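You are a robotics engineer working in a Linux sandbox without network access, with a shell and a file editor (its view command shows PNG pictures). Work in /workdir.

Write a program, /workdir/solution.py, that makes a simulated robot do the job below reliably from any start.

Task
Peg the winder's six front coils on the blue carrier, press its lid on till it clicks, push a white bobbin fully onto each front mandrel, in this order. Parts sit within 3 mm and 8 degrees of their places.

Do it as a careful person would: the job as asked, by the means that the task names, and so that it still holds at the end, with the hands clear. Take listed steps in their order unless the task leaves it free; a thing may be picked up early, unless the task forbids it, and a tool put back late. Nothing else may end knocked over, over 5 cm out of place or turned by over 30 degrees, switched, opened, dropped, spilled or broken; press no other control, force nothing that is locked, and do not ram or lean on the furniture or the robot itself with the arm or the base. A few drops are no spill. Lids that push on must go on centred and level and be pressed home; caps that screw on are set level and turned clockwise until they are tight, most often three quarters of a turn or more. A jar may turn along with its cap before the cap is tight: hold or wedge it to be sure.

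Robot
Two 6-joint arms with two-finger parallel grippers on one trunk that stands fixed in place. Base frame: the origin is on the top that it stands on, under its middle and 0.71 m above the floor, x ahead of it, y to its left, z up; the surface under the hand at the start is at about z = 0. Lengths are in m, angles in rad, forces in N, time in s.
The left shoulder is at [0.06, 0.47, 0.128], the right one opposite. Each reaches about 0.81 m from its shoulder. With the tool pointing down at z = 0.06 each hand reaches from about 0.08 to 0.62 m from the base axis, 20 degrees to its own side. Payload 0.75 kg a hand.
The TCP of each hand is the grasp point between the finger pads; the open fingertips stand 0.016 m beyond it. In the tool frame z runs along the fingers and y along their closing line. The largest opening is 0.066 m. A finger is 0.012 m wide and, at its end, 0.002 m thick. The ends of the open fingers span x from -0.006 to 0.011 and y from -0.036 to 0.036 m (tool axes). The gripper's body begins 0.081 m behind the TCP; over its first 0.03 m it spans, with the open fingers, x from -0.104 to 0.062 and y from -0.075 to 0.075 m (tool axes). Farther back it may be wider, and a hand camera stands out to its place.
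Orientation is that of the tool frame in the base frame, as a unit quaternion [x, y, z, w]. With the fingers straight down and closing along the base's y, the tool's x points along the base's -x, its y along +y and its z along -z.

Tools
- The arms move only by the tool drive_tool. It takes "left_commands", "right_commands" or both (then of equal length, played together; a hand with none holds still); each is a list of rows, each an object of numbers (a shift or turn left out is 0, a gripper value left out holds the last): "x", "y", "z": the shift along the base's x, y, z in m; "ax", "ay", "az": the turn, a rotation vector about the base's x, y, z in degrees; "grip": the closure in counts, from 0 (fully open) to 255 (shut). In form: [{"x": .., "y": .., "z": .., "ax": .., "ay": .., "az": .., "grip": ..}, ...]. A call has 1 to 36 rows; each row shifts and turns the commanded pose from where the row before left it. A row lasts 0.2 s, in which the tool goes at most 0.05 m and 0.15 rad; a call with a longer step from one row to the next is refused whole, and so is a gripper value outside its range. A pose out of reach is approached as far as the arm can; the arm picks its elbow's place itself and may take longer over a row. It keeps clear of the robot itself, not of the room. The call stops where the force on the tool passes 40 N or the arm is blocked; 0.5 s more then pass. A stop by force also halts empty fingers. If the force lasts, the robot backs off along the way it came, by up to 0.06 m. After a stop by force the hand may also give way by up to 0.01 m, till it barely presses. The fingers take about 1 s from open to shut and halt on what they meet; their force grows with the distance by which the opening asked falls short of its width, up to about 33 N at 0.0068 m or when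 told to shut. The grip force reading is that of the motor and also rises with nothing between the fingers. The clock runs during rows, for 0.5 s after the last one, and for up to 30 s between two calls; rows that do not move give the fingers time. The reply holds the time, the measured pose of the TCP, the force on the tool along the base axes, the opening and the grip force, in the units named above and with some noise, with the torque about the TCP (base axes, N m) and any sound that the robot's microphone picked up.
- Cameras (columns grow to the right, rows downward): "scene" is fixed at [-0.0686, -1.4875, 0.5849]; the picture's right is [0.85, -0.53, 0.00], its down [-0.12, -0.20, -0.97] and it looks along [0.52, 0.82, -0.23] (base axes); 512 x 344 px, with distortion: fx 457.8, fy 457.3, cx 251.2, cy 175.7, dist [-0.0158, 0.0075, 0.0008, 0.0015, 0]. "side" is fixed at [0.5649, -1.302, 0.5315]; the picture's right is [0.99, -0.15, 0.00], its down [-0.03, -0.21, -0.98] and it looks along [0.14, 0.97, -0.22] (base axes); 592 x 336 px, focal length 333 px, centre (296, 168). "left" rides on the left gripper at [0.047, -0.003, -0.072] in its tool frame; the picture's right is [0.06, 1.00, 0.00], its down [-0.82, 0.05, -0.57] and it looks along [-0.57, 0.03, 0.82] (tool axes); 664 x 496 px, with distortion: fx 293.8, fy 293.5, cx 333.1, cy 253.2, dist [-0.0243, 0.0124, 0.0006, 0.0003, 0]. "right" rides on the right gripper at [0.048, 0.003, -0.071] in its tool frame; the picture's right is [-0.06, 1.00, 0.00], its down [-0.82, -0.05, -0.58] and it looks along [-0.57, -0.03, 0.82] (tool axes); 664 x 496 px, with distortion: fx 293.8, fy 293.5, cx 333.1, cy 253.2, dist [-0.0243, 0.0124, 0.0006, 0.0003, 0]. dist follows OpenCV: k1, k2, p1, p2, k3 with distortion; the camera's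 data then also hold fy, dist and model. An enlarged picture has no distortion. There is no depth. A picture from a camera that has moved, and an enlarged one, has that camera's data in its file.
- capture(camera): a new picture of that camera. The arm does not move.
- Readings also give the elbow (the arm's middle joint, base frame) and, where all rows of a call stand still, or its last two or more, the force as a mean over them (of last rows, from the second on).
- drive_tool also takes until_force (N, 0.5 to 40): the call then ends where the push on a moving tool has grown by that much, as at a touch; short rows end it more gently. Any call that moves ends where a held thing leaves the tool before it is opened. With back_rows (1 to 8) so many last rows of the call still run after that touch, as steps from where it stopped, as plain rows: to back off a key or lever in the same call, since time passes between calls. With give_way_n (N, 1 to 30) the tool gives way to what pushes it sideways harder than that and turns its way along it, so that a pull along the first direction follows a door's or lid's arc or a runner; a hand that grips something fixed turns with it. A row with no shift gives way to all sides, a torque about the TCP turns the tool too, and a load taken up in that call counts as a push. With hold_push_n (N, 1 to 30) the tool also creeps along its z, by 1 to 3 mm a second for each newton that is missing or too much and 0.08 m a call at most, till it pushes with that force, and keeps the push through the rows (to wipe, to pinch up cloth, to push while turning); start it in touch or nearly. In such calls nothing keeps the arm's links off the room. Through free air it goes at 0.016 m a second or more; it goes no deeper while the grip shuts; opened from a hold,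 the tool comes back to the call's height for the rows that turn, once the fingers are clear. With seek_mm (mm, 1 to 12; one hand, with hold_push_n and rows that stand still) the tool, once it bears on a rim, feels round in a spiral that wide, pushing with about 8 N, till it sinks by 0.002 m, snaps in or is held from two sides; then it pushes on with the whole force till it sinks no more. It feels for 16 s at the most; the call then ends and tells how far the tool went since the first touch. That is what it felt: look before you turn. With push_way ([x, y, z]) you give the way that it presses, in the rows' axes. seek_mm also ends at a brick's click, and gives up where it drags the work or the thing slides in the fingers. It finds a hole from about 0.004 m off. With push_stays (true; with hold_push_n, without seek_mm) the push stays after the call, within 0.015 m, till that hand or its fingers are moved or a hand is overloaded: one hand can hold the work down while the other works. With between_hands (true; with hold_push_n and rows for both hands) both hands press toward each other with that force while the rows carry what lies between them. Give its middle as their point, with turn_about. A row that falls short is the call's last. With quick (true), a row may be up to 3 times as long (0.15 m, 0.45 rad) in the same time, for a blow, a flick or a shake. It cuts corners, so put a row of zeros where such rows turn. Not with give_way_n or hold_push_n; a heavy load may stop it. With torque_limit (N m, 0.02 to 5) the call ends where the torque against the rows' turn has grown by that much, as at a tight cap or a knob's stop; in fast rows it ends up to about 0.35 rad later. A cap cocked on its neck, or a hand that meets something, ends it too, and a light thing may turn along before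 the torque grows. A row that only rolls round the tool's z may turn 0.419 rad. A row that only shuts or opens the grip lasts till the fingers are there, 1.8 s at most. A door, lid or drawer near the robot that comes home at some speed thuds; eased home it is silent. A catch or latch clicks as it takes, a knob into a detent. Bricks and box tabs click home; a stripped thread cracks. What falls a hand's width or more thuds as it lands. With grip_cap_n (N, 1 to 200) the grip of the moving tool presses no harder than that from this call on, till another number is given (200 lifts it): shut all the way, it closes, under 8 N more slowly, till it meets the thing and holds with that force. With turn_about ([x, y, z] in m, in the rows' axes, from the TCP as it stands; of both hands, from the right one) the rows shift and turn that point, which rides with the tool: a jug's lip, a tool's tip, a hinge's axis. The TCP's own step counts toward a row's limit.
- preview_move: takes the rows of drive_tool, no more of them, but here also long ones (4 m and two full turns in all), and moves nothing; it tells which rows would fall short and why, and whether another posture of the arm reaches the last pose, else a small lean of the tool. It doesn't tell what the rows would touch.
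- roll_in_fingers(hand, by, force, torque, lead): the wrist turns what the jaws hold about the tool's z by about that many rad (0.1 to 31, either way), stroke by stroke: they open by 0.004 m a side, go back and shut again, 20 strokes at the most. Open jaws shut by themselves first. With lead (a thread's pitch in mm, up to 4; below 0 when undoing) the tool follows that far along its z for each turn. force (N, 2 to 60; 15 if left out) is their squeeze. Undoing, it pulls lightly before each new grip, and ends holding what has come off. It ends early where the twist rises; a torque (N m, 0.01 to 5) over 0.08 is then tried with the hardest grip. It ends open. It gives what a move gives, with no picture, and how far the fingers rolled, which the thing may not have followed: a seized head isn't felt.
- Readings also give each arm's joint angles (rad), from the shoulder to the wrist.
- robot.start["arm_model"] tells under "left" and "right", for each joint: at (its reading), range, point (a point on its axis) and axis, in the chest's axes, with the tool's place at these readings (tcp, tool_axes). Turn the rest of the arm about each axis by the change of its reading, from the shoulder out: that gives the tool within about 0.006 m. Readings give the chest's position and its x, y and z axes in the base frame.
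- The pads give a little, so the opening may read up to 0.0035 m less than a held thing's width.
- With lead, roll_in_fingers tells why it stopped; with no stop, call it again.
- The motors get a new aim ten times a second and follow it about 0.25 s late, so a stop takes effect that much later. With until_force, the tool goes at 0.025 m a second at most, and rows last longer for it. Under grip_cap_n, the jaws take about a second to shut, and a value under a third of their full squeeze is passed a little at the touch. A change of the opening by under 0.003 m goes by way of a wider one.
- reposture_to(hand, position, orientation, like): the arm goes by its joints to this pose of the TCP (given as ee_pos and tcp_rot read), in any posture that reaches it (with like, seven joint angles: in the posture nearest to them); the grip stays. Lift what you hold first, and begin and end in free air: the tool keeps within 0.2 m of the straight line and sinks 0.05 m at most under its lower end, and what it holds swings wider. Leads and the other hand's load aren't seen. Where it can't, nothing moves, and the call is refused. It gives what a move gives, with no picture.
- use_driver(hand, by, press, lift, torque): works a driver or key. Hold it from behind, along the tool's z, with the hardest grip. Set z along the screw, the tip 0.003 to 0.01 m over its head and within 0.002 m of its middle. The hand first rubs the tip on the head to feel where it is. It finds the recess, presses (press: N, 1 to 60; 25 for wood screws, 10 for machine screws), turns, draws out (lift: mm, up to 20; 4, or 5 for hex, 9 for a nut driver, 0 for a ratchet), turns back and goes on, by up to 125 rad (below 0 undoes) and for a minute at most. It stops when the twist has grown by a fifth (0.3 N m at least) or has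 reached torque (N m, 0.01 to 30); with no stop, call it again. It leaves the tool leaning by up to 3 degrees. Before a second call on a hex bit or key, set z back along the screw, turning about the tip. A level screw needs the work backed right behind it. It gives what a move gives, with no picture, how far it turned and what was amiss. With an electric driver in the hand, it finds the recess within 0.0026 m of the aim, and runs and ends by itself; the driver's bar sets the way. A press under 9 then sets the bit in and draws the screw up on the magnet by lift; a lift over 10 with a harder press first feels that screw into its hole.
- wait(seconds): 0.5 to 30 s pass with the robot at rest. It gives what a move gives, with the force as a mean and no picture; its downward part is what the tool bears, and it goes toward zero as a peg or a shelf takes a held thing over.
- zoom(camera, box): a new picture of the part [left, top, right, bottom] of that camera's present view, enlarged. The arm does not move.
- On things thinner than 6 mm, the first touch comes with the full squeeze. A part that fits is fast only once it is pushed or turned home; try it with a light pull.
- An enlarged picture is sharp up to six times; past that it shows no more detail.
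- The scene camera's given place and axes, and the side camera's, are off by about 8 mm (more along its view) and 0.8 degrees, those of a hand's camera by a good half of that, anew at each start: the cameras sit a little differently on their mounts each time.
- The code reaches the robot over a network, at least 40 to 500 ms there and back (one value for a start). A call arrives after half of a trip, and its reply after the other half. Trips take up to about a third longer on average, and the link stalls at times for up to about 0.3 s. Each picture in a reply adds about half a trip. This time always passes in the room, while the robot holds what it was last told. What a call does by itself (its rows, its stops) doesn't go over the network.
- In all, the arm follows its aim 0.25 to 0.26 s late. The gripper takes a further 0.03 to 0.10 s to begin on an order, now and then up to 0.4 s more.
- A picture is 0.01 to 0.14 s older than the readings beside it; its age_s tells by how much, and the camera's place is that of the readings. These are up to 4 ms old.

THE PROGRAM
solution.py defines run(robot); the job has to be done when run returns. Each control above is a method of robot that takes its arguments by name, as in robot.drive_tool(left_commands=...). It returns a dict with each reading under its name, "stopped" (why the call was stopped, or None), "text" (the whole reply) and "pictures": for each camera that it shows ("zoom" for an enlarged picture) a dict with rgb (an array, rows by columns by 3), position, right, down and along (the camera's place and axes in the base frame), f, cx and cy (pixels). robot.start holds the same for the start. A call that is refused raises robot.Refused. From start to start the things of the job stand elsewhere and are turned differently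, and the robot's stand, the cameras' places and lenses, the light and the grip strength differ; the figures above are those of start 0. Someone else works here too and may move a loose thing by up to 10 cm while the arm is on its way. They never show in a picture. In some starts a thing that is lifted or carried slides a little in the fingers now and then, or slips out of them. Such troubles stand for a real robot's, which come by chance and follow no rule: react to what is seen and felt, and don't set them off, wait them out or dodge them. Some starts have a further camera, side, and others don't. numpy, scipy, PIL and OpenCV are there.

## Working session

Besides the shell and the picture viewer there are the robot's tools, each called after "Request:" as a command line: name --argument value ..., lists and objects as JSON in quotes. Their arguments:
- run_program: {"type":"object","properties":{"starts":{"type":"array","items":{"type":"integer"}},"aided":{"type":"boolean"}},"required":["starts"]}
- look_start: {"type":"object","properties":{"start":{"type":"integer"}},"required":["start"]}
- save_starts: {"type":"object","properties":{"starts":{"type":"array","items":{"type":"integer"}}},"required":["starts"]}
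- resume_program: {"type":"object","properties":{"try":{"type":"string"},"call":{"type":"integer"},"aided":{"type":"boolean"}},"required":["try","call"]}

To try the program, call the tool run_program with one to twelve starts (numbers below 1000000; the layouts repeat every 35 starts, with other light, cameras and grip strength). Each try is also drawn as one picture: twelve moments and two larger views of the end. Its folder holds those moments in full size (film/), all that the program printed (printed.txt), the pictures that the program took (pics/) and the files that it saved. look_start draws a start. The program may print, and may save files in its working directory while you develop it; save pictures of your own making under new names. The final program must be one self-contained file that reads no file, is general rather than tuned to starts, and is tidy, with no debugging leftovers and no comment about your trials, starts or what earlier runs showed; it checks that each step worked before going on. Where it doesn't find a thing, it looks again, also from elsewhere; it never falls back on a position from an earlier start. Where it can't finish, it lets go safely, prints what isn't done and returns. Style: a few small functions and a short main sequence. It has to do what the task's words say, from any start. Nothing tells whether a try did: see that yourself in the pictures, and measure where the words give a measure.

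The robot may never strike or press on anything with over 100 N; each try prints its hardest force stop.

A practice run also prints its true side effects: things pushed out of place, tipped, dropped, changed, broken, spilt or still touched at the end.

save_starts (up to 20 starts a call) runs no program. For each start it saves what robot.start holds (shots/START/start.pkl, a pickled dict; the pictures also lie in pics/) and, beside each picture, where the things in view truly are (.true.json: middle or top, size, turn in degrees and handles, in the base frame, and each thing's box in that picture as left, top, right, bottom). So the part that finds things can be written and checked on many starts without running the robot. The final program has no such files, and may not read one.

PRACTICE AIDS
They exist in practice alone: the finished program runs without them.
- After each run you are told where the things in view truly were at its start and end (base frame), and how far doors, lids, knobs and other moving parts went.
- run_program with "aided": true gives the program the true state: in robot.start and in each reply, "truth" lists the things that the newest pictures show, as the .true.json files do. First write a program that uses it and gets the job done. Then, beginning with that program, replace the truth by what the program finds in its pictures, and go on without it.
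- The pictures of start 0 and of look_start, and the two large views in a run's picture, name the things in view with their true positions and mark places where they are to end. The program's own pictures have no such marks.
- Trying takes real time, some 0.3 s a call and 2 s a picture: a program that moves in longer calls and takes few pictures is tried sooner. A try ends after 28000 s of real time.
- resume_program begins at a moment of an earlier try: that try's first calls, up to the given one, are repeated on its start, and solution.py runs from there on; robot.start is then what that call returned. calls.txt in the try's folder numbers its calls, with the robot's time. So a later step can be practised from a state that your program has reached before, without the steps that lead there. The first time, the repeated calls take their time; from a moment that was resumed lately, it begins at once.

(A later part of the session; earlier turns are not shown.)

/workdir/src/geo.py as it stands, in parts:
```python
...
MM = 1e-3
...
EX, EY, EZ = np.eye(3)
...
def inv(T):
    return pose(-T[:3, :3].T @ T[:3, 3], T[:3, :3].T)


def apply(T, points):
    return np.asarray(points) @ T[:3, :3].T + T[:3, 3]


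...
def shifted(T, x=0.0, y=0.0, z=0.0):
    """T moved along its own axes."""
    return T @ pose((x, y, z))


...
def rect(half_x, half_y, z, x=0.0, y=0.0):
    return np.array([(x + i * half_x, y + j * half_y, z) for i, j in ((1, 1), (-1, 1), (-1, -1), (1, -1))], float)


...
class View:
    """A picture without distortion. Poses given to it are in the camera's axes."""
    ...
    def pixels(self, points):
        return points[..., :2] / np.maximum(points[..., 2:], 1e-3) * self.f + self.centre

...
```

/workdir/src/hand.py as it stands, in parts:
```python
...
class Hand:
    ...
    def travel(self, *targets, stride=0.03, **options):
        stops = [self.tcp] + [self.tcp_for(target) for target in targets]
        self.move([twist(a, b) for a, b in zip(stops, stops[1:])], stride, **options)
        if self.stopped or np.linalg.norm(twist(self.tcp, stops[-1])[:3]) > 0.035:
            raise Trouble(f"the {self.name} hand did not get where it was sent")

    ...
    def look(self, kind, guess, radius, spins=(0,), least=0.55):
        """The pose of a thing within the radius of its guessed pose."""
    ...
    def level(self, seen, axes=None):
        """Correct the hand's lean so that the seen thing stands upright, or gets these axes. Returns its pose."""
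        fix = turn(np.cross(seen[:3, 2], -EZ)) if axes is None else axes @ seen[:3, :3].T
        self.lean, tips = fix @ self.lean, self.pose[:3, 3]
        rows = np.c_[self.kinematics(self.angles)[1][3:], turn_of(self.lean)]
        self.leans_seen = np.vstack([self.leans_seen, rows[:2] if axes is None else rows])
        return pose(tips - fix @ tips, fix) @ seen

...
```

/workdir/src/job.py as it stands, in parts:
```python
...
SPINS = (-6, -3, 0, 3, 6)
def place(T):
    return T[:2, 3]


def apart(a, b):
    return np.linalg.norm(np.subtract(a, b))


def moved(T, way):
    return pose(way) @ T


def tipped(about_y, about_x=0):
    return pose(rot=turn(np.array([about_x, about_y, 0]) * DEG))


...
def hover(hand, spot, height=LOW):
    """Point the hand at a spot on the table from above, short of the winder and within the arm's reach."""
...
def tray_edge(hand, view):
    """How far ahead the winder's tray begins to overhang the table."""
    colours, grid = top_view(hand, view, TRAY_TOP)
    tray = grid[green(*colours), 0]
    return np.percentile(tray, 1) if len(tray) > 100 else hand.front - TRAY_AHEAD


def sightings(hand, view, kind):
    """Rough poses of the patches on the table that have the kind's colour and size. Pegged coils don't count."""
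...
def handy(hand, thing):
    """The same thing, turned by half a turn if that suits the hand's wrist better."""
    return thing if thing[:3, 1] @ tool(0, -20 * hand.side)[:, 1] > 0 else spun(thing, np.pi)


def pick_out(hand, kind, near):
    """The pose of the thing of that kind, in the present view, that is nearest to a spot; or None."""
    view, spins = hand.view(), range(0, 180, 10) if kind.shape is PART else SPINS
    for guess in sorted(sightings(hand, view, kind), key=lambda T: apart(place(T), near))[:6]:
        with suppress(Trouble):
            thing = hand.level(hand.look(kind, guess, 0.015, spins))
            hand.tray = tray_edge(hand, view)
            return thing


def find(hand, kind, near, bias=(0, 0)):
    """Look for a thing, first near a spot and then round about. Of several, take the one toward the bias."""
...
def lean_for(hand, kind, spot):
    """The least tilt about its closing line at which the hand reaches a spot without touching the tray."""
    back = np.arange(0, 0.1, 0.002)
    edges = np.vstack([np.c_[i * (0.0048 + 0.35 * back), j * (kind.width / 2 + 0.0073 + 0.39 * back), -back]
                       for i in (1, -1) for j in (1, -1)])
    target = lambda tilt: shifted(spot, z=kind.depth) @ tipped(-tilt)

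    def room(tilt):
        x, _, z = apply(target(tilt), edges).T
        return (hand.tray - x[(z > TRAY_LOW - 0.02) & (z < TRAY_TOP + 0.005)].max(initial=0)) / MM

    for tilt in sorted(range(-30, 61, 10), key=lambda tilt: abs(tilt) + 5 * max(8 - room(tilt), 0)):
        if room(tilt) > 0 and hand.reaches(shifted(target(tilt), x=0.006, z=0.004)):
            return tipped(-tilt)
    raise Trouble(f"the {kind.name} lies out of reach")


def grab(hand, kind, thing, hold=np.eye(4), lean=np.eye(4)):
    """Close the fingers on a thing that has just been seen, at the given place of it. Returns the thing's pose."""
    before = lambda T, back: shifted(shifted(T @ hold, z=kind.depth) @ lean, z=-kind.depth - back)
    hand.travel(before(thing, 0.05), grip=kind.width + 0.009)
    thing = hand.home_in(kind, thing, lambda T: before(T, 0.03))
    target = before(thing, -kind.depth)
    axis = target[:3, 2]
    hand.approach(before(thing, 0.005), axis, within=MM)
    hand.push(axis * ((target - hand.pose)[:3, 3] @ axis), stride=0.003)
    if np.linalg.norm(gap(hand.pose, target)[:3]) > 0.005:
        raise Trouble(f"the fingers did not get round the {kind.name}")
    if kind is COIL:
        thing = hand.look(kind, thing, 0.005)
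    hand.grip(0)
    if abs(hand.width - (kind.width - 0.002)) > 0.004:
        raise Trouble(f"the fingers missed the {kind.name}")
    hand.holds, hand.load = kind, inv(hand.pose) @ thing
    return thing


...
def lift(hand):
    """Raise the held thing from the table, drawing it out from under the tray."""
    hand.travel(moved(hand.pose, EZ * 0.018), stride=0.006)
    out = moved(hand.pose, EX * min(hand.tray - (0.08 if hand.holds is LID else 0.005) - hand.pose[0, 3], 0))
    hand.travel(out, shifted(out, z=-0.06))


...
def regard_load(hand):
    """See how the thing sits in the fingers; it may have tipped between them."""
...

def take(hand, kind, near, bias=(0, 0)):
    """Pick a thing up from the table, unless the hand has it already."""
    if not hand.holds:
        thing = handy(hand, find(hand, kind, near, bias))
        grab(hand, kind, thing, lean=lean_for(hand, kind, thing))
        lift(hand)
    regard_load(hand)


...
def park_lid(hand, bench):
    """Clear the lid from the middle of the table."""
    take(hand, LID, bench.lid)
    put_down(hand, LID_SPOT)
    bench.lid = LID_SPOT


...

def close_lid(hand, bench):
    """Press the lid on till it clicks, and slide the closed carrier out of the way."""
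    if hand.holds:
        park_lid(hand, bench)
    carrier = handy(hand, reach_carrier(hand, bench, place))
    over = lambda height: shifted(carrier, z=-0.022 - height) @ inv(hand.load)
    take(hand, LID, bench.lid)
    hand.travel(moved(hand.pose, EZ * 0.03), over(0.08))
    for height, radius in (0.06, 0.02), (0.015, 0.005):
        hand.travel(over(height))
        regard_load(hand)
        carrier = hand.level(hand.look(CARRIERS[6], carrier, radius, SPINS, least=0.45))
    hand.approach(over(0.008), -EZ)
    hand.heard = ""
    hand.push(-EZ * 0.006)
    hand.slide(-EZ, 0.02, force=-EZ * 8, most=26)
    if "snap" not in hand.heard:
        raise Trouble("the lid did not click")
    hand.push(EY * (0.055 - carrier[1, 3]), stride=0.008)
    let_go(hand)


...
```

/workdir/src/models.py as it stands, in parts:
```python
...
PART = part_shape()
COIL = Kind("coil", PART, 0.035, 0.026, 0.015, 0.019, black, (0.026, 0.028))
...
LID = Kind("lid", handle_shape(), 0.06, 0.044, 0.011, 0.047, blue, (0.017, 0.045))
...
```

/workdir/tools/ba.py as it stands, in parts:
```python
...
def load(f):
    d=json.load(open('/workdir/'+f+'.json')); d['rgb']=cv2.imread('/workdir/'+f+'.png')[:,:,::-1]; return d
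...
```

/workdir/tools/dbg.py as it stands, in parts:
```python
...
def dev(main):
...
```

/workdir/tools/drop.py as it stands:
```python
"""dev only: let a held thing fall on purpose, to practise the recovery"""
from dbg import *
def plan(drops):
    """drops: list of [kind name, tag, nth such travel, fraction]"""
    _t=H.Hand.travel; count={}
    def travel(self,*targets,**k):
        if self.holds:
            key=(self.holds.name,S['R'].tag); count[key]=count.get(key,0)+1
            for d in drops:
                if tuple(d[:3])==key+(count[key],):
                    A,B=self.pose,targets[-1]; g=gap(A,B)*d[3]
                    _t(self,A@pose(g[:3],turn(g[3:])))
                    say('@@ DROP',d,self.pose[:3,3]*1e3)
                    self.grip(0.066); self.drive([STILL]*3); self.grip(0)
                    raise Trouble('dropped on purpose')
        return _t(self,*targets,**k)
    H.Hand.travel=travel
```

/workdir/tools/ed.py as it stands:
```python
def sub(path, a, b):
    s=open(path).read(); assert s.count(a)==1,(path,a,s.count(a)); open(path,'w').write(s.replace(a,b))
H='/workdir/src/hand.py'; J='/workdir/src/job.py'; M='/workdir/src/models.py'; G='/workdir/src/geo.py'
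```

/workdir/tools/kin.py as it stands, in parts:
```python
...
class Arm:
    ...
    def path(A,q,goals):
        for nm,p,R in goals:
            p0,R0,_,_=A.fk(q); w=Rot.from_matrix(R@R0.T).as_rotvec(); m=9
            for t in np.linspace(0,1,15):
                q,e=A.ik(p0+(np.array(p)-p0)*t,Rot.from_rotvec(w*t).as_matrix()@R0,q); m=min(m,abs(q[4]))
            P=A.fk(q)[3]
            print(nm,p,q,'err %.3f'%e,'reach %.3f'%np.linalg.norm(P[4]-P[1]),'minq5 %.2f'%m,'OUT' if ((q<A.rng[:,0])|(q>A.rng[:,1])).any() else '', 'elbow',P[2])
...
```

```bash
cd /workdir && python - <<'E'
import sys; sys.path.insert(0,'tools')
from ed import *
sub(J,'''def pick_out(hand, kind, near):
    """The pose of the thing of that kind, in the present view, that is nearest to a spot; or None."""
    view, spins = hand.view(), range(0, 180, 10) if kind.shape is PART else SPINS
    for guess in sorted(sightings(hand, view, kind), key=lambda T: apart(place(T), near))[:6]:
        with suppress(Trouble):
            thing = hand.level(hand.look(kind, guess, 0.015, spins))
            hand.tray = tray_edge(hand, view)
            return thing
''','''def is_dark(hand, view, part):
    """Whether a part's flange is darker than what lies round it."""
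    spots = apply(inv(hand.camera) @ part, np.array([rect(8.5, 4, 0), rect(20, 20, 0)]) * MM)
    tones = cv2.remap(view.tone, view.pixels(spots).astype(np.float32), None, cv2.INTER_LINEAR)
    return np.median(tones[0]) < np.median(tones[1])


def pick_out(hand, kind, near):
    """The pose of the thing of that kind, in the present view, that is nearest to a spot; or None."""
    view, spins = hand.view(), range(0, 180, 10) if kind.shape is PART else SPINS
    for guess in sorted(sightings(hand, view, kind), key=lambda T: apart(place(T), near))[:6]:
        with suppress(Trouble):
            thing = hand.look(kind, guess, 0.015, spins)
            if kind is not COIL or is_dark(hand, view, thing):
                thing = hand.level(thing)
                hand.tray = tray_edge(hand, view)
                return thing
''')
sub(J,'''    """The least tilt about its closing line at which the hand reaches a spot without touching the tray."""
''','''    """The least tilt about its closing line at which the hand reaches a spot without touching the tray.

    Tilted toward the tray, the hand grips higher, so that the gripper's body stays above it."""
''')
sub(J,'''    target = lambda tilt: shifted(spot, z=kind.depth) @ tipped(-tilt)
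''','''    lean = lambda tilt: shifted(tipped(-tilt), z=-0.006 * (tilt < 0))
    target = lambda tilt: shifted(spot, z=kind.depth) @ lean(tilt)
''')
sub(J,"sorted(range(-30, 61, 10), key","sorted((-25, -20, -15, *range(-10, 61, 10)), key")
sub(J,"            return tipped(-tilt)\n","            return lean(tilt)\n")
sub(J,"@ axis), stride=0.003)","@ axis), stride=0.003, until_force=15)")
sub(J,'''def take(hand, kind, near, bias=(0, 0)):
    """Pick a thing up from the table, unless the hand has it already."""
    if not hand.holds:
        thing = handy(hand, find(hand, kind, near, bias))
        grab(hand, kind, thing, lean=lean_for(hand, kind, thing))
        lift(hand)
    regard_load(hand)
''','''def pick_up(hand, kind, thing):
    thing = handy(hand, thing)
    grab(hand, kind, thing, lean=lean_for(hand, kind, thing))
    lift(hand)


def take(hand, kind, near, bias=(0, 0)):
    """Find a thing on the table and pick it up, unless the hand has it already."""
    if not hand.holds:
        pick_up(hand, kind, find(hand, kind, near, bias))
    regard_load(hand)
''')
sub(J,'''def close_lid(hand, bench):''','''def find_lid(hand, bench, carrier):
    """The lid's pose, on the table or, should it have fallen there, on the carrier."""
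    try:
        return find(hand, LID, bench.lid)
    except Trouble:
        hover(hand, place(carrier))
        return hand.look(LID, shifted(carrier, z=-0.018), 0.06, range(-42, 43, 6), least=0.8)


def close_lid(hand, bench):''')
sub(J,'''    take(hand, LID, bench.lid)
    hand.travel(moved(hand.pose, EZ * 0.03), over(0.08))''','''    pick_up(hand, LID, find_lid(hand, bench, carrier))
    regard_load(hand)
    hand.travel(moved(hand.pose, EZ * 0.03), over(0.08))''')
E
cat > /tmp/t2.py <<'E'
import pickle,numpy as np,sys,glob
sys.path[:0]=['/workdir/src','/workdir/tools']
from rec import *
from job import *
for f in sorted(glob.glob('runs/033_start2[12][0-9]/log.pkl'))[4:]:
    d=pickle.load(open(f,'rb')); res=[]
    for e in d['log']:
        if e['name']=='capture': wide=e
        if e.get('kind_')=='coil' and e['tag']=='pick_out' and e['share']>.55:
            v=View(wide['pic']); spots=apply(inv(e['camera'])@e['found'],np.array([rect(8.5,4,0),rect(20,20,0)])*MM)
            t=cv2.remap(v.tone,v.pixels(spots).astype(np.float32),None,cv2.INTER_LINEAR)
            res.append('%d:%.2f'%(e['n'],np.median(t[0])/np.median(t[1])))
    print(f.split('/')[1],*res)
E
python /tmp/t2.py
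```

```text
033_start214 335:1.35 360:1.32 382:1.34 427:1.33 430:1.34 452:1.31 491:1.20 529:1.24 543:1.24 557:1.24 571:1.24 586:1.25 601:1.25
033_start215
033_start216 227:1.31 250:1.65 273:1.42 280:1.46
033_start217 223:1.31 242:1.37 250:1.36 253:1.38 355:1.33 375:1.31 416:1.42 437:1.25 476:1.40 515:1.25 551:1.24
033_start218 200:0.97 253:0.92 290:0.95 303:1.37 317:1.41 331:nan
033_start219 162:0.77 167:0.79 174:0.74 179:0.77 204:1.30 216:0.76 221:0.79 232:0.80 235:0.78 409:1.26 431:1.27 471:1.35 493:1.28 576:1.37 579:1.30 615:1.18 650:1.20 687:1.53 690:1.49
033_start220 269:1.14 300:1.28 352:0.56
033_start221 84:0.94 87:0.84 94:0.81 97:0.85 104:0.83 107:0.87 114:0.83 117:0.85 124:0.84 127:0.85/tmp/t2.py:12: RuntimeWarning: invalid value encountered in scalar divide
  res.append('%d:%.2f'%(e['n'],np.median(t[0])/np.median(t[1])))
```

```bash
cd /workdir && sed -n 201,330p runs/033_start219/log.txt | grep -v -E "sh 0\.[0-4]|approach" | cut -c1-130 | sed 's/^ *//' | head -70
```

```text
!! TROUBLE at 149 in peg_coil : dropped on purpose | 
150  r t 239.8 [243.    0.6  61.6] F [-0.7 -2.7  0.7] w 0.2 15.5  
151  r t 241.3 [243.7   2.2  61. ] F [0.8 2.  0.5] w 35.2 0.0  
152  r t 243.3 [242.9   5.4 105.2] F [-0.5 -0.6 -2.4] w 35.2 0.0  
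> move_coil r call 152
153 face r t 246.9 [354.2 -55.1 239.5] F [-0.4  0.8  1. ] w 44.9 0.1  
> take r coil call 154
> find r coil call 154
155 hover r t 251.5 [244.2   3.3 165.4] F [-3.1 -6.5 -2.7] w 44.9 0.1  
sightings [(222, 210), (307, 63), (448, 79)]
160 hover r t 256.1 [160.9 -21.9 261.1] F [ 0.6  0.2 -3.2] w 44.9 0.0  
sightings [(310, 3), (447, -570)]
look v036 coil sh 0.74 [ -1.5   2.9  -4.4   0.7  -1.5 115.2] at [313.6   2.5  23.4]
tray 0.368
163 hover r t 259.3 [276.7   3.2 162.5] F [-2.6 -6.6 -1.8] w 44.9 0.0  
sightings []
165 hover r t 261.5 [274.4 -20.5 261.8] F [ 0.9  0.6 -1.9] w 44.9 0.1  
sightings [(310, 1)]
look v037 coil sh 0.67 [ -3.4   1.5  -6.7  -1.3   1.3 166.8] at [313.8   1.3  25.7]
tray 0.354
168 hover r t 264.3 [270.   -1.8 162.2] F [ 1.  -0.1  1.8] w 44.9 0.2  
sightings [(414, -221), (452, -280)]
172 hover r t 267.5 [162.8 -21.3 262. ] F [ 0.  -0.4 -1.6] w 44.9 0.0  
sightings [(311, 2), (443, -572)]
look v040 coil sh 0.71 [ -0.8   2.   -4.4   0.5  -1.7 107.1] at [314.    2.2  23.4]
tray 0.370
175 hover r t 270.6 [274.8  32.4 163.2] F [-2.7 -8.5 -2.7] w 44.9 0.1  
sightings []
177 hover r t 272.6 [274.5 -24.7 257.6] F [1.2 2.8 1.2] w 44.9 0.1  
sightings [(310, 0)]
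look v041 coil sh 0.67 [-1.7 -3.  -6.8  0.2 -1.4 82.5] at [314.1   0.8  25.8]
tray 0.354
180 hover r t 275.8 [271.   31.3 163.7] F [-1.  -0.9  0. ] w 44.9 0.1  
sightings []
182 hover r t 278.4 [ 162.2 -112.8  272. ] F [0.6 4.1 1.8] w 44.9 0.1  
sightings [(143, 210), (232, -428), (260, -428), (275, -206), (294, -31), (305, -570)]
190 hover r t 284.7 [ 276.2 -115.2  254.6] F [-2.9 -4.3 -1.2] w 44.9 0.0  
sightings [(423, -305), (449, -572), (451, -327)]
look v048 coil sh 0.53 [  4.2   9.2  14.    1.8  -0.4 123.6] at [ 428.6 -296.2    5. ]
!! TROUBLE at 194 in find : the coil was not found | 
195  r t 288.3 [ 276.9 -114.6  255.2] F [-2.1 -3.1 -3. ] w 53.0 0.0  
196  r t 290.2 [ 272.3 -113.5  293. ] F [-2.4 -5.  -3.6] w 53.0 0.0  
> move_coil r call 196
197 face r t 293.9 [350.2 -57.1 236.9] F [-0.9  1.5  1.7] w 44.8 0.1  
> take r coil call 198
> find r coil call 198
199 hover r t 298.5 [ 273.9 -118.5  168. ] F [-2.9 -3.2 -1.5] w 44.8 0.0  
sightings [(394, -125)]
202 hover r t 301.6 [ 162.9 -109.7  258.6] F [ 1.1 -0.5 -1.8] w 44.8 0.0  
sightings [(168, 210), (253, -430), (327, -572)]
look v053 coil sh 0.91 [ -9.5  -0.  -11.8  -1.6  -0.3 120.7] at [ 257.2 -438.9   30.8]
tray 0.358
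205 hover r t 305.7 [ 232.3 -357.9  173. ] F [2.9 1.1 1. ] w 44.8 0.0  
sightings [(188, -572), (300, -422)]
209 hover r t 310.3 [ 276.5 -115.8  253.7] F [-2.2 -3.6 -2.5] w 44.8 0.1  
sightings [(421, -299), (441, -572), (446, 90)]
214 hover r t 314.5 [162.4 -23.5 254.6] F [-1.4 -5.6 -2.3] w 44.8 0.1  
sightings [(310, 4), (447, -571)]
look v059 coil sh 0.75 [ -0.9   3.8  -4.7   0.6  -1.3 107.5] at [313.8   3.1  23.7]
tray 0.368
217 hover r t 317.9 [278.7   2.4 163.1] F [-2.7 -6.4 -1.7] w 44.8 0.1  
sightings []
219 hover r t 319.9 [272.6 -20.5 263.3] F [ 0.1 -1.7 -3.1] w 44.8 0.0  
sightings [(309, 1)]
look v060 coil sh 0.66 [-1.2 -3.4 -6.6  0.  -1.2 76.7] at [313.3   1.3  25.6]
tray 0.354
222 hover r t 322.7 [268.6  -1.8 160.7] F [1.  0.8 2.3] w 44.8 0.0  
sightings [(415, -219), (452, -280)]
226 hover r t 326.9 [ 164.4 -234.5  271.5] F [0.6 1.9 3. ] w 44.8 0.1  
sightings [(148, -570), (309, -13)]
```

```bash
cd /workdir && cat > solution.py <<'E'
import sys,os; sys.path.insert(0,'/workdir/tools')
from drop import *
P={211:[('lid','close_lid',1,1),('bobbin','face',3,.05)],
   212:[('lid','close_lid',2,1),('bobbin','lift',2,1)],
   213:[('lid','close_lid',3,1),('bobbin','lift',1,1)],
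   215:[('lid','close_lid',1,.8),('bobbin','lift',5,1)],
   216:[('lid','close_lid',1,.65),('bobbin','lift',8,.5)]}
plan(P.get(int(os.getcwd().split('start')[-1]),[]))
run=dev(J.run)
E
python -c "
import sys; sys.path.insert(0,'tools'); import drop"
```

```text
(no output)
```

Request:
run_program --starts '[211,212,213,215,216,214,39,48,63,64]'

```text
start 211: the program ran to its end; ended at 1091 s after 963 calls; force stops 0; side effects: none; picture: runs/036_start211/film.png
truly, at the start (base frame, m): blue coil carrier middle [0.223, 0.114, 0.013], turned -2.0 degrees; wound coil middle [0.398, 0.124, 0.227], turned -90.0 degrees; wound coil middle [0.398, 0.024, 0.227], turned -90.0 degrees; wound coil middle [0.398, -0.076, 0.227], turned -90.0 degrees; wound coil middle [0.398, -0.176, 0.227], turned -90.0 degrees; wound coil middle [0.398, -0.276, 0.227], turned -90.0 degrees; wound coil middle [0.398, -0.376, 0.227], turned -90.0 degrees; clear carrier lid middle [0.236, -0.074, 0.024], turned -77.0 degrees; wound coil middle [0.635, 0.124, 0.297], turned -90.0 degrees; wound coil middle [0.635, 0.024, 0.297], turned -90.0 degrees; wound coil middle [0.635, -0.076, 0.297], turned -90.0 degrees; wound coil middle [0.635, -0.176, 0.297], turned -90.0 degrees; wound coil middle [0.635, -0.276, 0.297], turned -90.0 degrees; wound coil middle [0.635, -0.376, 0.297], turned -90.0 degrees; white bobbin middle [0.209, -0.362, 0.019], turned -58.0 degrees; white bobbin middle [0.232, -0.4, 0.019], turned -58.0 degrees
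truly, at the end (base frame, m): blue coil carrier middle [0.209, 0.059, 0.013], turned 87.0 degrees; wound coil middle [0.232, 0.102, 0.021], turned -92.0 degrees; wound coil middle [0.19, 0.104, 0.021], turned -92.0 degrees; wound coil middle [0.23, 0.058, 0.021], turned -92.0 degrees; wound coil middle [0.188, 0.06, 0.021], turned -93.0 degrees; wound coil middle [0.228, 0.014, 0.021], turned -92.0 degrees; wound coil middle [0.186, 0.016, 0.021], turned -92.0 degrees; clear carrier lid middle [0.209, 0.059, 0.03], turned -92.0 degrees; wound coil middle [0.635, 0.124, 0.297], turned -90.0 degrees; wound coil middle [0.635, 0.024, 0.297], turned -90.0 degrees; wound coil middle [0.635, -0.076, 0.297], turned -90.0 degrees; wound coil middle [0.635, -0.176, 0.297], turned -90.0 degrees; wound coil middle [0.635, -0.276, 0.297], turned -90.0 degrees; wound coil middle [0.635, -0.376, 0.297], turned -90.0 degrees; white bobbin middle [0.399, -0.176, 0.227], turned -90.0 degrees; white bobbin middle [0.399, 0.024, 0.227], turned -90.0 degrees

start 212: the program ran to its end; ended at 1256 s after 952 calls; force stops 0; side effects: none; picture: runs/036_start212/film.png
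truly, at the start (base frame, m): blue coil carrier middle [0.241, 0.098, 0.013], turned -96.0 degrees; wound coil middle [0.448, 0.124, 0.227], turned -90.0 degrees; wound coil middle [0.448, 0.024, 0.227], turned -90.0 degrees; wound coil middle [0.448, -0.076, 0.227], turned -90.0 degrees; wound coil middle [0.448, -0.176, 0.227], turned -90.0 degrees; wound coil middle [0.448, -0.276, 0.227], turned -90.0 degrees; wound coil middle [0.448, -0.376, 0.227], turned -90.0 degrees; clear carrier lid middle [0.296, -0.074, 0.024], turned -115.0 degrees; wound coil middle [0.685, 0.024, 0.297], turned -90.0 degrees; wound coil middle [0.685, -0.076, 0.297], turned -90.0 degrees; wound coil middle [0.685, -0.176, 0.297], turned -90.0 degrees; wound coil middle [0.685, -0.276, 0.297], turned -90.0 degrees; wound coil middle [0.685, -0.376, 0.297], turned -90.0 degrees; white bobbin middle [0.295, -0.351, 0.019], turned -105.0 degrees; white bobbin middle [0.284, -0.393, 0.019], turned -105.0 degrees; white bobbin middle [0.272, -0.436, 0.019], turned -105.0 degrees
truly, at the end (base frame, m): blue coil carrier middle [0.206, 0.05, 0.013], turned -88.0 degrees; wound coil middle [0.226, 0.095, 0.021], turned -88.0 degrees; wound coil middle [0.184, 0.094, 0.021], turned -88.0 degrees; wound coil middle [0.227, 0.051, 0.021], turned -88.0 degrees; wound coil middle [0.186, 0.05, 0.021], turned -89.0 degrees; wound coil middle [0.229, 0.007, 0.021], turned -89.0 degrees; wound coil middle [0.187, 0.006, 0.021], turned -89.0 degrees; clear carrier lid middle [0.206, 0.05, 0.03], turned -88.0 degrees; wound coil middle [0.685, 0.024, 0.297], turned -90.0 degrees; wound coil middle [0.685, -0.076, 0.297], turned -90.0 degrees; wound coil middle [0.685, -0.176, 0.297], turned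 -90.0 degrees; wound coil middle [0.685, -0.276, 0.297], turned -90.0 degrees; wound coil middle [0.685, -0.376, 0.297], turned -90.0 degrees; white bobbin middle [0.328, -0.356, 0.014], turned 120.0 degrees; white bobbin middle [0.449, 0.124, 0.227], turned -90.0 degrees; white bobbin middle [0.449, 0.024, 0.227], turned -90.0 degrees

start 213: the program ran to its end; ended at 622 s after 405 calls; force stops 0; side effects: none; picture: runs/036_start213/film.png
truly, at the start (base frame, m): blue coil carrier middle [0.25, 0.092, 0.013], turned -78.0 degrees; wound coil middle [0.448, 0.124, 0.227], turned -90.0 degrees; wound coil middle [0.448, 0.024, 0.227], turned -90.0 degrees; wound coil middle [0.448, -0.076, 0.227], turned -90.0 degrees; wound coil middle [0.448, -0.176, 0.227], turned -90.0 degrees; wound coil middle [0.448, -0.276, 0.227], turned -90.0 degrees; wound coil middle [0.448, -0.376, 0.227], turned -90.0 degrees; clear carrier lid middle [0.316, -0.077, 0.024], turned -96.0 degrees; wound coil middle [0.685, 0.124, 0.297], turned -90.0 degrees; wound coil middle [0.685, 0.024, 0.297], turned -90.0 degrees; wound coil middle [0.685, -0.076, 0.297], turned -90.0 degrees; wound coil middle [0.685, -0.176, 0.297], turned -90.0 degrees; wound coil middle [0.685, -0.276, 0.297], turned -90.0 degrees; wound coil middle [0.685, -0.376, 0.297], turned -90.0 degrees; white bobbin middle [0.302, -0.33, 0.019], turned -101.0 degrees; white bobbin middle [0.294, -0.374, 0.019], turned -101.0 degrees
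truly, at the end (base frame, m): blue coil carrier middle [0.2, -0.003, 0.013], turned -91.0 degrees; wound coil middle [0.221, 0.04, 0.021], turned -90.0 degrees; wound coil middle [0.179, 0.041, 0.021], turned -90.0 degrees; wound coil middle [0.22, -0.003, 0.021], turned -91.0 degrees; wound coil middle [0.179, -0.003, 0.021], turned -91.0 degrees; wound coil middle [0.22, -0.047, 0.021], turned -91.0 degrees; wound coil middle [0.178, -0.047, 0.021], turned -91.0 degrees; clear carrier lid middle [0.011, -0.19, 0.024], turned -92.0 degrees; wound coil middle [0.685, 0.124, 0.297], turned -90.0 degrees; wound coil middle [0.685, 0.024, 0.297], turned -90.0 degrees; wound coil middle [0.685, -0.076, 0.297], turned -90.0 degrees; wound coil middle [0.685, -0.176, 0.297], turned -90.0 degrees; wound coil middle [0.685, -0.276, 0.297], turned -90.0 degrees; wound coil middle [0.685, -0.376, 0.297], turned -90.0 degrees; white bobbin middle [0.302, -0.33, 0.019], turned -101.0 degrees; white bobbin middle [0.294, -0.374, 0.019], turned -101.0 degrees

start 215: the program ran to its end; ended at 1142 s after 760 calls; force stops 0; side effects: none; picture: runs/036_start215/film.png
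truly, at the start (base frame, m): blue coil carrier middle [0.307, 0.085, 0.013], turned -107.0 degrees; wound coil middle [0.448, 0.124, 0.227], turned -90.0 degrees; wound coil middle [0.448, 0.024, 0.227], turned -90.0 degrees; wound coil middle [0.448, -0.076, 0.227], turned -90.0 degrees; wound coil middle [0.448, -0.176, 0.227], turned -90.0 degrees; wound coil middle [0.448, -0.276, 0.227], turned -90.0 degrees; wound coil middle [0.448, -0.376, 0.227], turned -90.0 degrees; clear carrier lid middle [0.271, -0.082, 0.024], turned -24.0 degrees; wound coil middle [0.685, 0.124, 0.297], turned -90.0 degrees; wound coil middle [0.685, 0.024, 0.297], turned -90.0 degrees; wound coil middle [0.685, -0.076, 0.297], turned -90.0 degrees; wound coil middle [0.685, -0.176, 0.297], turned -90.0 degrees; wound coil middle [0.685, -0.276, 0.297], turned -90.0 degrees; wound coil middle [0.685, -0.376, 0.297], turned -90.0 degrees; white bobbin middle [0.307, -0.367, 0.019], turned -119.0 degrees; white bobbin middle [0.286, -0.405, 0.019], turned -119.0 degrees
truly, at the end (base frame, m): blue coil carrier middle [0.234, 0.051, 0.013], turned -91.0 degrees; wound coil middle [0.255, 0.095, 0.021], turned -91.0 degrees; wound coil middle [0.214, 0.095, 0.021], turned -90.0 degrees; wound coil middle [0.255, 0.05, 0.021], turned -91.0 degrees; wound coil middle [0.214, 0.051, 0.021], turned -91.0 degrees; wound coil middle [0.255, 0.006, 0.021], turned -91.0 degrees; wound coil middle [0.213, 0.007, 0.021], turned -90.0 degrees; clear carrier lid middle [0.234, 0.051, 0.03], turned -91.0 degrees; wound coil middle [0.685, 0.124, 0.297], turned -90.0 degrees; wound coil middle [0.685, 0.024, 0.297], turned -90.0 degrees; wound coil middle [0.685, -0.076, 0.297], turned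 -90.0 degrees; wound coil middle [0.685, -0.176, 0.297], turned -90.0 degrees; wound coil middle [0.685, -0.276, 0.297], turned -90.0 degrees; wound coil middle [0.685, -0.376, 0.297], turned -90.0 degrees; white bobbin middle [0.449, 0.124, 0.227], turned -90.0 degrees; white bobbin middle [0.313, -0.44, 0.01], turned 17.0 degrees

start 216: the program ran to its end; ended at 891 s after 747 calls; force stops 0; side effects: none; picture: runs/036_start216/film.png
truly, at the start (base frame, m): blue coil carrier middle [0.311, 0.087, 0.013], turned -90.0 degrees; wound coil middle [0.448, 0.124, 0.227], turned -90.0 degrees; wound coil middle [0.448, 0.024, 0.227], turned -90.0 degrees; wound coil middle [0.448, -0.076, 0.227], turned -90.0 degrees; wound coil middle [0.448, -0.176, 0.227], turned -90.0 degrees; wound coil middle [0.448, -0.276, 0.227], turned -90.0 degrees; wound coil middle [0.448, -0.376, 0.227], turned -90.0 degrees; clear carrier lid middle [0.283, -0.079, 0.024], turned -94.0 degrees; wound coil middle [0.685, -0.076, 0.297], turned -90.0 degrees; wound coil middle [0.685, -0.176, 0.297], turned -90.0 degrees; wound coil middle [0.685, -0.276, 0.297], turned -90.0 degrees; wound coil middle [0.685, -0.376, 0.297], turned -90.0 degrees; white bobbin middle [0.251, -0.357, 0.019], turned -61.0 degrees; white bobbin middle [0.273, -0.396, 0.019], turned -61.0 degrees; white bobbin middle [0.294, -0.434, 0.019], turned -61.0 degrees; white bobbin middle [0.215, -0.378, 0.019], turned -61.0 degrees
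truly, at the end (base frame, m): blue coil carrier middle [0.208, 0.047, 0.013], turned -88.0 degrees; wound coil middle [0.227, 0.092, 0.021], turned -88.0 degrees; wound coil middle [0.185, 0.091, 0.021], turned -88.0 degrees; wound coil middle [0.229, 0.048, 0.021], turned -88.0 degrees; wound coil middle [0.187, 0.046, 0.021], turned -89.0 degrees; wound coil middle [0.231, 0.004, 0.021], turned -87.0 degrees; wound coil middle [0.189, 0.003, 0.021], turned -88.0 degrees; clear carrier lid middle [0.208, 0.047, 0.03], turned -88.0 degrees; wound coil middle [0.685, -0.076, 0.297], turned -90.0 degrees; wound coil middle [0.685, -0.176, 0.297], turned -90.0 degrees; wound coil middle [0.685, -0.276, 0.297], turned -90.0 degrees; wound coil middle [0.685, -0.376, 0.297], turned -90.0 degrees; white bobbin middle [0.251, -0.359, 0.019], turned -62.0 degrees; white bobbin middle [0.119, -0.086, 0.013], turned -131.0 degrees; white bobbin middle [0.449, 0.124, 0.227], turned -90.0 degrees; white bobbin middle [0.214, -0.379, 0.019], turned -62.0 degrees

start 214: the program ran to its end; ended at 872 s after 620 calls; force stops 0; side effects: none; picture: runs/036_start214/film.png
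truly, at the start (base frame, m): blue coil carrier middle [0.266, 0.086, 0.013], turned -90.0 degrees; wound coil middle [0.398, 0.124, 0.227], turned -90.0 degrees; wound coil middle [0.398, 0.024, 0.227], turned -90.0 degrees; wound coil middle [0.398, -0.076, 0.227], turned -90.0 degrees; wound coil middle [0.398, -0.176, 0.227], turned -90.0 degrees; wound coil middle [0.398, -0.276, 0.227], turned -90.0 degrees; wound coil middle [0.398, -0.376, 0.227], turned -90.0 degrees; clear carrier lid middle [0.21, -0.075, 0.024], turned -90.0 degrees; wound coil middle [0.635, 0.124, 0.297], turned -90.0 degrees; wound coil middle [0.635, 0.024, 0.297], turned -90.0 degrees; wound coil middle [0.635, -0.076, 0.297], turned -90.0 degrees; wound coil middle [0.635, -0.176, 0.297], turned -90.0 degrees; wound coil middle [0.635, -0.276, 0.297], turned -90.0 degrees; wound coil middle [0.635, -0.376, 0.297], turned -90.0 degrees; white bobbin middle [0.222, -0.311, 0.019], turned -87.0 degrees; white bobbin middle [0.225, -0.355, 0.019], turned -87.0 degrees
truly, at the end (base frame, m): blue coil carrier middle [0.206, 0.052, 0.013], turned -91.0 degrees; wound coil middle [0.228, 0.095, 0.021], turned -92.0 degrees; wound coil middle [0.186, 0.096, 0.021], turned -91.0 degrees; wound coil middle [0.227, 0.051, 0.021], turned -91.0 degrees; wound coil middle [0.185, 0.052, 0.021], turned -92.0 degrees; wound coil middle [0.226, 0.007, 0.021], turned -91.0 degrees; wound coil middle [0.183, 0.008, 0.021], turned -91.0 degrees; clear carrier lid middle [0.206, 0.052, 0.03], turned -92.0 degrees; wound coil middle [0.635, 0.124, 0.297], turned -90.0 degrees; wound coil middle [0.635, 0.024, 0.297], turned -90.0 degrees; wound coil middle [0.635, -0.076, 0.297], turned -90.0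 degrees; wound coil middle [0.635, -0.176, 0.297], turned -90.0 degrees; wound coil middle [0.635, -0.276, 0.297], turned -90.0 degrees; wound coil middle [0.635, -0.376, 0.297], turned -90.0 degrees; white bobbin middle [0.399, -0.376, 0.227], turned -90.0 degrees; white bobbin middle [0.399, 0.024, 0.227], turned -90.0 degrees

start 39: the program ran to its end; ended at 953 s after 639 calls; force stops 0; side effects: none; picture: runs/036_start39/film.png
truly, at the start (base frame, m): blue coil carrier middle [0.266, 0.086, 0.013], turned -90.0 degrees; wound coil middle [0.398, 0.124, 0.227], turned -90.0 degrees; wound coil middle [0.398, 0.024, 0.227], turned -90.0 degrees; wound coil middle [0.398, -0.076, 0.227], turned -90.0 degrees; wound coil middle [0.398, -0.176, 0.227], turned -90.0 degrees; wound coil middle [0.398, -0.276, 0.227], turned -90.0 degrees; wound coil middle [0.398, -0.376, 0.227], turned -90.0 degrees; clear carrier lid middle [0.21, -0.075, 0.024], turned -90.0 degrees; wound coil middle [0.635, 0.124, 0.297], turned -90.0 degrees; wound coil middle [0.635, 0.024, 0.297], turned -90.0 degrees; wound coil middle [0.635, -0.076, 0.297], turned -90.0 degrees; wound coil middle [0.635, -0.176, 0.297], turned -90.0 degrees; wound coil middle [0.635, -0.276, 0.297], turned -90.0 degrees; wound coil middle [0.635, -0.376, 0.297], turned -90.0 degrees; white bobbin middle [0.222, -0.311, 0.019], turned -87.0 degrees; white bobbin middle [0.225, -0.355, 0.019], turned -87.0 degrees
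truly, at the end (base frame, m): blue coil carrier middle [0.21, 0.052, 0.013], turned -90.0 degrees; wound coil middle [0.231, 0.096, 0.021], turned -90.0 degrees; wound coil middle [0.189, 0.096, 0.021], turned -90.0 degrees; wound coil middle [0.231, 0.052, 0.021], turned -90.0 degrees; wound coil middle [0.189, 0.052, 0.021], turned -90.0 degrees; wound coil middle [0.231, 0.008, 0.021], turned -90.0 degrees; wound coil middle [0.189, 0.008, 0.021], turned -90.0 degrees; clear carrier lid middle [0.21, 0.052, 0.03], turned -90.0 degrees; wound coil middle [0.635, 0.124, 0.297], turned -90.0 degrees; wound coil middle [0.635, 0.024, 0.297], turned -90.0 degrees; wound coil middle [0.635, -0.076, 0.297], turned -90.0 degrees; wound coil middle [0.635, -0.176, 0.297], turned -90.0 degrees; wound coil middle [0.635, -0.276, 0.297], turned -90.0 degrees; wound coil middle [0.635, -0.376, 0.297], turned -90.0 degrees; white bobbin middle [0.399, -0.376, 0.227], turned -90.0 degrees; white bobbin middle [0.399, 0.024, 0.227], turned -90.0 degrees

start 48: the program ran to its end; ended at 970 s after 593 calls; force stops 0; side effects: none; picture: runs/036_start48/film.png
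truly, at the start (base frame, m): blue coil carrier middle [0.209, 0.041, 0.013], turned -87.0 degrees; wound coil middle [0.398, 0.074, 0.227], turned -90.0 degrees; wound coil middle [0.398, -0.026, 0.227], turned -90.0 degrees; wound coil middle [0.398, -0.126, 0.227], turned -90.0 degrees; wound coil middle [0.398, -0.226, 0.227], turned -90.0 degrees; wound coil middle [0.398, -0.326, 0.227], turned -90.0 degrees; wound coil middle [0.398, -0.426, 0.227], turned -90.0 degrees; clear carrier lid middle [0.263, -0.124, 0.024], turned -83.0 degrees; wound coil middle [0.635, 0.074, 0.297], turned -90.0 degrees; wound coil middle [0.635, -0.026, 0.297], turned -90.0 degrees; wound coil middle [0.635, -0.126, 0.297], turned -90.0 degrees; wound coil middle [0.635, -0.226, 0.297], turned -90.0 degrees; wound coil middle [0.635, -0.326, 0.297], turned -90.0 degrees; wound coil middle [0.635, -0.426, 0.297], turned -90.0 degrees; white bobbin middle [0.229, -0.365, 0.019], turned -74.0 degrees; white bobbin middle [0.241, -0.408, 0.019], turned -74.0 degrees
truly, at the end (base frame, m): blue coil carrier middle [0.203, 0.051, 0.013], turned -91.0 degrees; wound coil middle [0.225, 0.095, 0.021], turned -91.0 degrees; wound coil middle [0.183, 0.095, 0.021], turned -90.0 degrees; wound coil middle [0.224, 0.051, 0.021], turned -91.0 degrees; wound coil middle [0.182, 0.051, 0.021], turned -91.0 degrees; wound coil middle [0.224, 0.007, 0.021], turned -91.0 degrees; wound coil middle [0.182, 0.007, 0.021], turned -91.0 degrees; clear carrier lid middle [0.203, 0.051, 0.03], turned -91.0 degrees; wound coil middle [0.635, 0.074, 0.297], turned -90.0 degrees; wound coil middle [0.635, -0.026, 0.297], turned -90.0 degrees; wound coil middle [0.635, -0.126, 0.297], turned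 -90.0 degrees; wound coil middle [0.635, -0.226, 0.297], turned -90.0 degrees; wound coil middle [0.635, -0.326, 0.297], turned -90.0 degrees; wound coil middle [0.635, -0.426, 0.297], turned -90.0 degrees; white bobbin middle [0.399, -0.326, 0.227], turned -90.0 degrees; white bobbin middle [0.399, -0.026, 0.227], turned -90.0 degrees

start 63: the program ran to its end; ended at 168 s after 141 calls; force stops 0; side effects: none; picture: runs/036_start63/film.png
truly, at the start (base frame, m): blue coil carrier middle [0.169, 0.049, 0.013], turned -82.0 degrees; wound coil middle [0.398, 0.074, 0.227], turned -90.0 degrees; wound coil middle [0.398, -0.026, 0.227], turned -90.0 degrees; wound coil middle [0.398, -0.126, 0.227], turned -90.0 degrees; wound coil middle [0.398, -0.226, 0.227], turned -90.0 degrees; wound coil middle [0.398, -0.326, 0.227], turned -90.0 degrees; wound coil middle [0.398, -0.426, 0.227], turned -90.0 degrees; clear carrier lid middle [0.197, -0.118, 0.024], turned -82.0 degrees; wound coil middle [0.635, -0.226, 0.297], turned -90.0 degrees; wound coil middle [0.635, -0.326, 0.297], turned -90.0 degrees; wound coil middle [0.635, -0.426, 0.297], turned -90.0 degrees; white bobbin middle [0.22, -0.38, 0.019], turned -69.0 degrees; white bobbin middle [0.236, -0.421, 0.019], turned -69.0 degrees; white bobbin middle [0.252, -0.462, 0.019], turned -69.0 degrees; white bobbin middle [0.181, -0.395, 0.019], turned -69.0 degrees; white bobbin middle [0.197, -0.436, 0.019], turned -69.0 degrees
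truly, at the end (base frame, m): blue coil carrier middle [0.094, -0.015, 0.013], turned -87.0 degrees; wound coil middle [0.398, 0.074, 0.227], turned -90.0 degrees; wound coil middle [0.398, -0.026, 0.227], turned -90.0 degrees; wound coil middle [0.398, -0.126, 0.227], turned -90.0 degrees; wound coil middle [0.398, -0.226, 0.227], turned -90.0 degrees; wound coil middle [0.398, -0.326, 0.227], turned -90.0 degrees; wound coil middle [0.398, -0.426, 0.227], turned -90.0 degrees; clear carrier lid middle [0.095, -0.2, 0.024], turned -92.0 degrees; wound coil middle [0.635, -0.126, 0.297], turned -90.0 degrees; wound coil middle [0.635, -0.226, 0.297], turned -90.0 degrees; wound coil middle [0.635, -0.326, 0.297], turned -90.0 degrees; wound coil middle [0.635, -0.426, 0.297], turned -90.0 degrees; white bobbin middle [0.22, -0.38, 0.019], turned -69.0 degrees; white bobbin middle [0.236, -0.421, 0.019], turned -69.0 degrees; white bobbin middle [0.252, -0.462, 0.019], turned -69.0 degrees; white bobbin middle [0.181, -0.395, 0.019], turned -69.0 degrees
truly, parts that move: emergency stop knob slides from 0 (shut) to 7 (open) mm: 0 at the start, 0 to 0 on the way, 0 at the end; turret clamp lever turns from 0 (shut) to 55 (open) degrees: -0 at the start, -0 to -0 on the way, -0 at the end

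start 64: the program ran to its end; ended at 92 s after 74 calls; force stops 0; side effects: none; picture: runs/036_start64/film.png
truly, at the start (base frame, m): blue coil carrier middle [0.288, 0.087, 0.013], turned -96.0 degrees; wound coil middle [0.448, 0.124, 0.227], turned -90.0 degrees; wound coil middle [0.448, 0.024, 0.227], turned -90.0 degrees; wound coil middle [0.448, -0.076, 0.227], turned -90.0 degrees; wound coil middle [0.448, -0.176, 0.227], turned -90.0 degrees; wound coil middle [0.448, -0.276, 0.227], turned -90.0 degrees; wound coil middle [0.448, -0.376, 0.227], turned -90.0 degrees; clear carrier lid middle [0.224, -0.08, 0.024], turned -91.0 degrees; wound coil middle [0.685, 0.124, 0.297], turned -90.0 degrees; wound coil middle [0.685, 0.024, 0.297], turned -90.0 degrees; wound coil middle [0.685, -0.076, 0.297], turned -90.0 degrees; wound coil middle [0.685, -0.176, 0.297], turned -90.0 degrees; wound coil middle [0.685, -0.276, 0.297], turned -90.0 degrees; wound coil middle [0.685, -0.376, 0.297], turned -90.0 degrees; white bobbin middle [0.285, -0.367, 0.019], turned -115.0 degrees; white bobbin middle [0.266, -0.407, 0.019], turned -115.0 degrees
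truly, at the end (base frame, m): blue coil carrier middle [0.288, 0.087, 0.013], turned -96.0 degrees; wound coil middle [0.448, 0.124, 0.227], turned -90.0 degrees; wound coil middle [0.448, 0.024, 0.227], turned -90.0 degrees; wound coil middle [0.448, -0.076, 0.227], turned -90.0 degrees; wound coil middle [0.448, -0.176, 0.227], turned -90.0 degrees; wound coil middle [0.448, -0.276, 0.227], turned -90.0 degrees; wound coil middle [0.448, -0.376, 0.227], turned -90.0 degrees; clear carrier lid middle [0.224, -0.08, 0.024], turned -91.0 degrees; wound coil middle [0.685, 0.124, 0.297], turned -90.0 degrees; wound coil middle [0.685, 0.024, 0.297], turned -90.0 degrees; wound coil middle [0.685, -0.076, 0.297], turned -90.0 degrees; wound coil middle [0.685, -0.176, 0.297], turned -90.0 degrees; wound coil middle [0.685, -0.276, 0.297], turned -90.0 degrees; wound coil middle [0.685, -0.376, 0.297], turned -90.0 degrees; white bobbin middle [0.285, -0.367, 0.019], turned -115.0 degrees; white bobbin middle [0.266, -0.407, 0.019], turned -115.0 degrees
```

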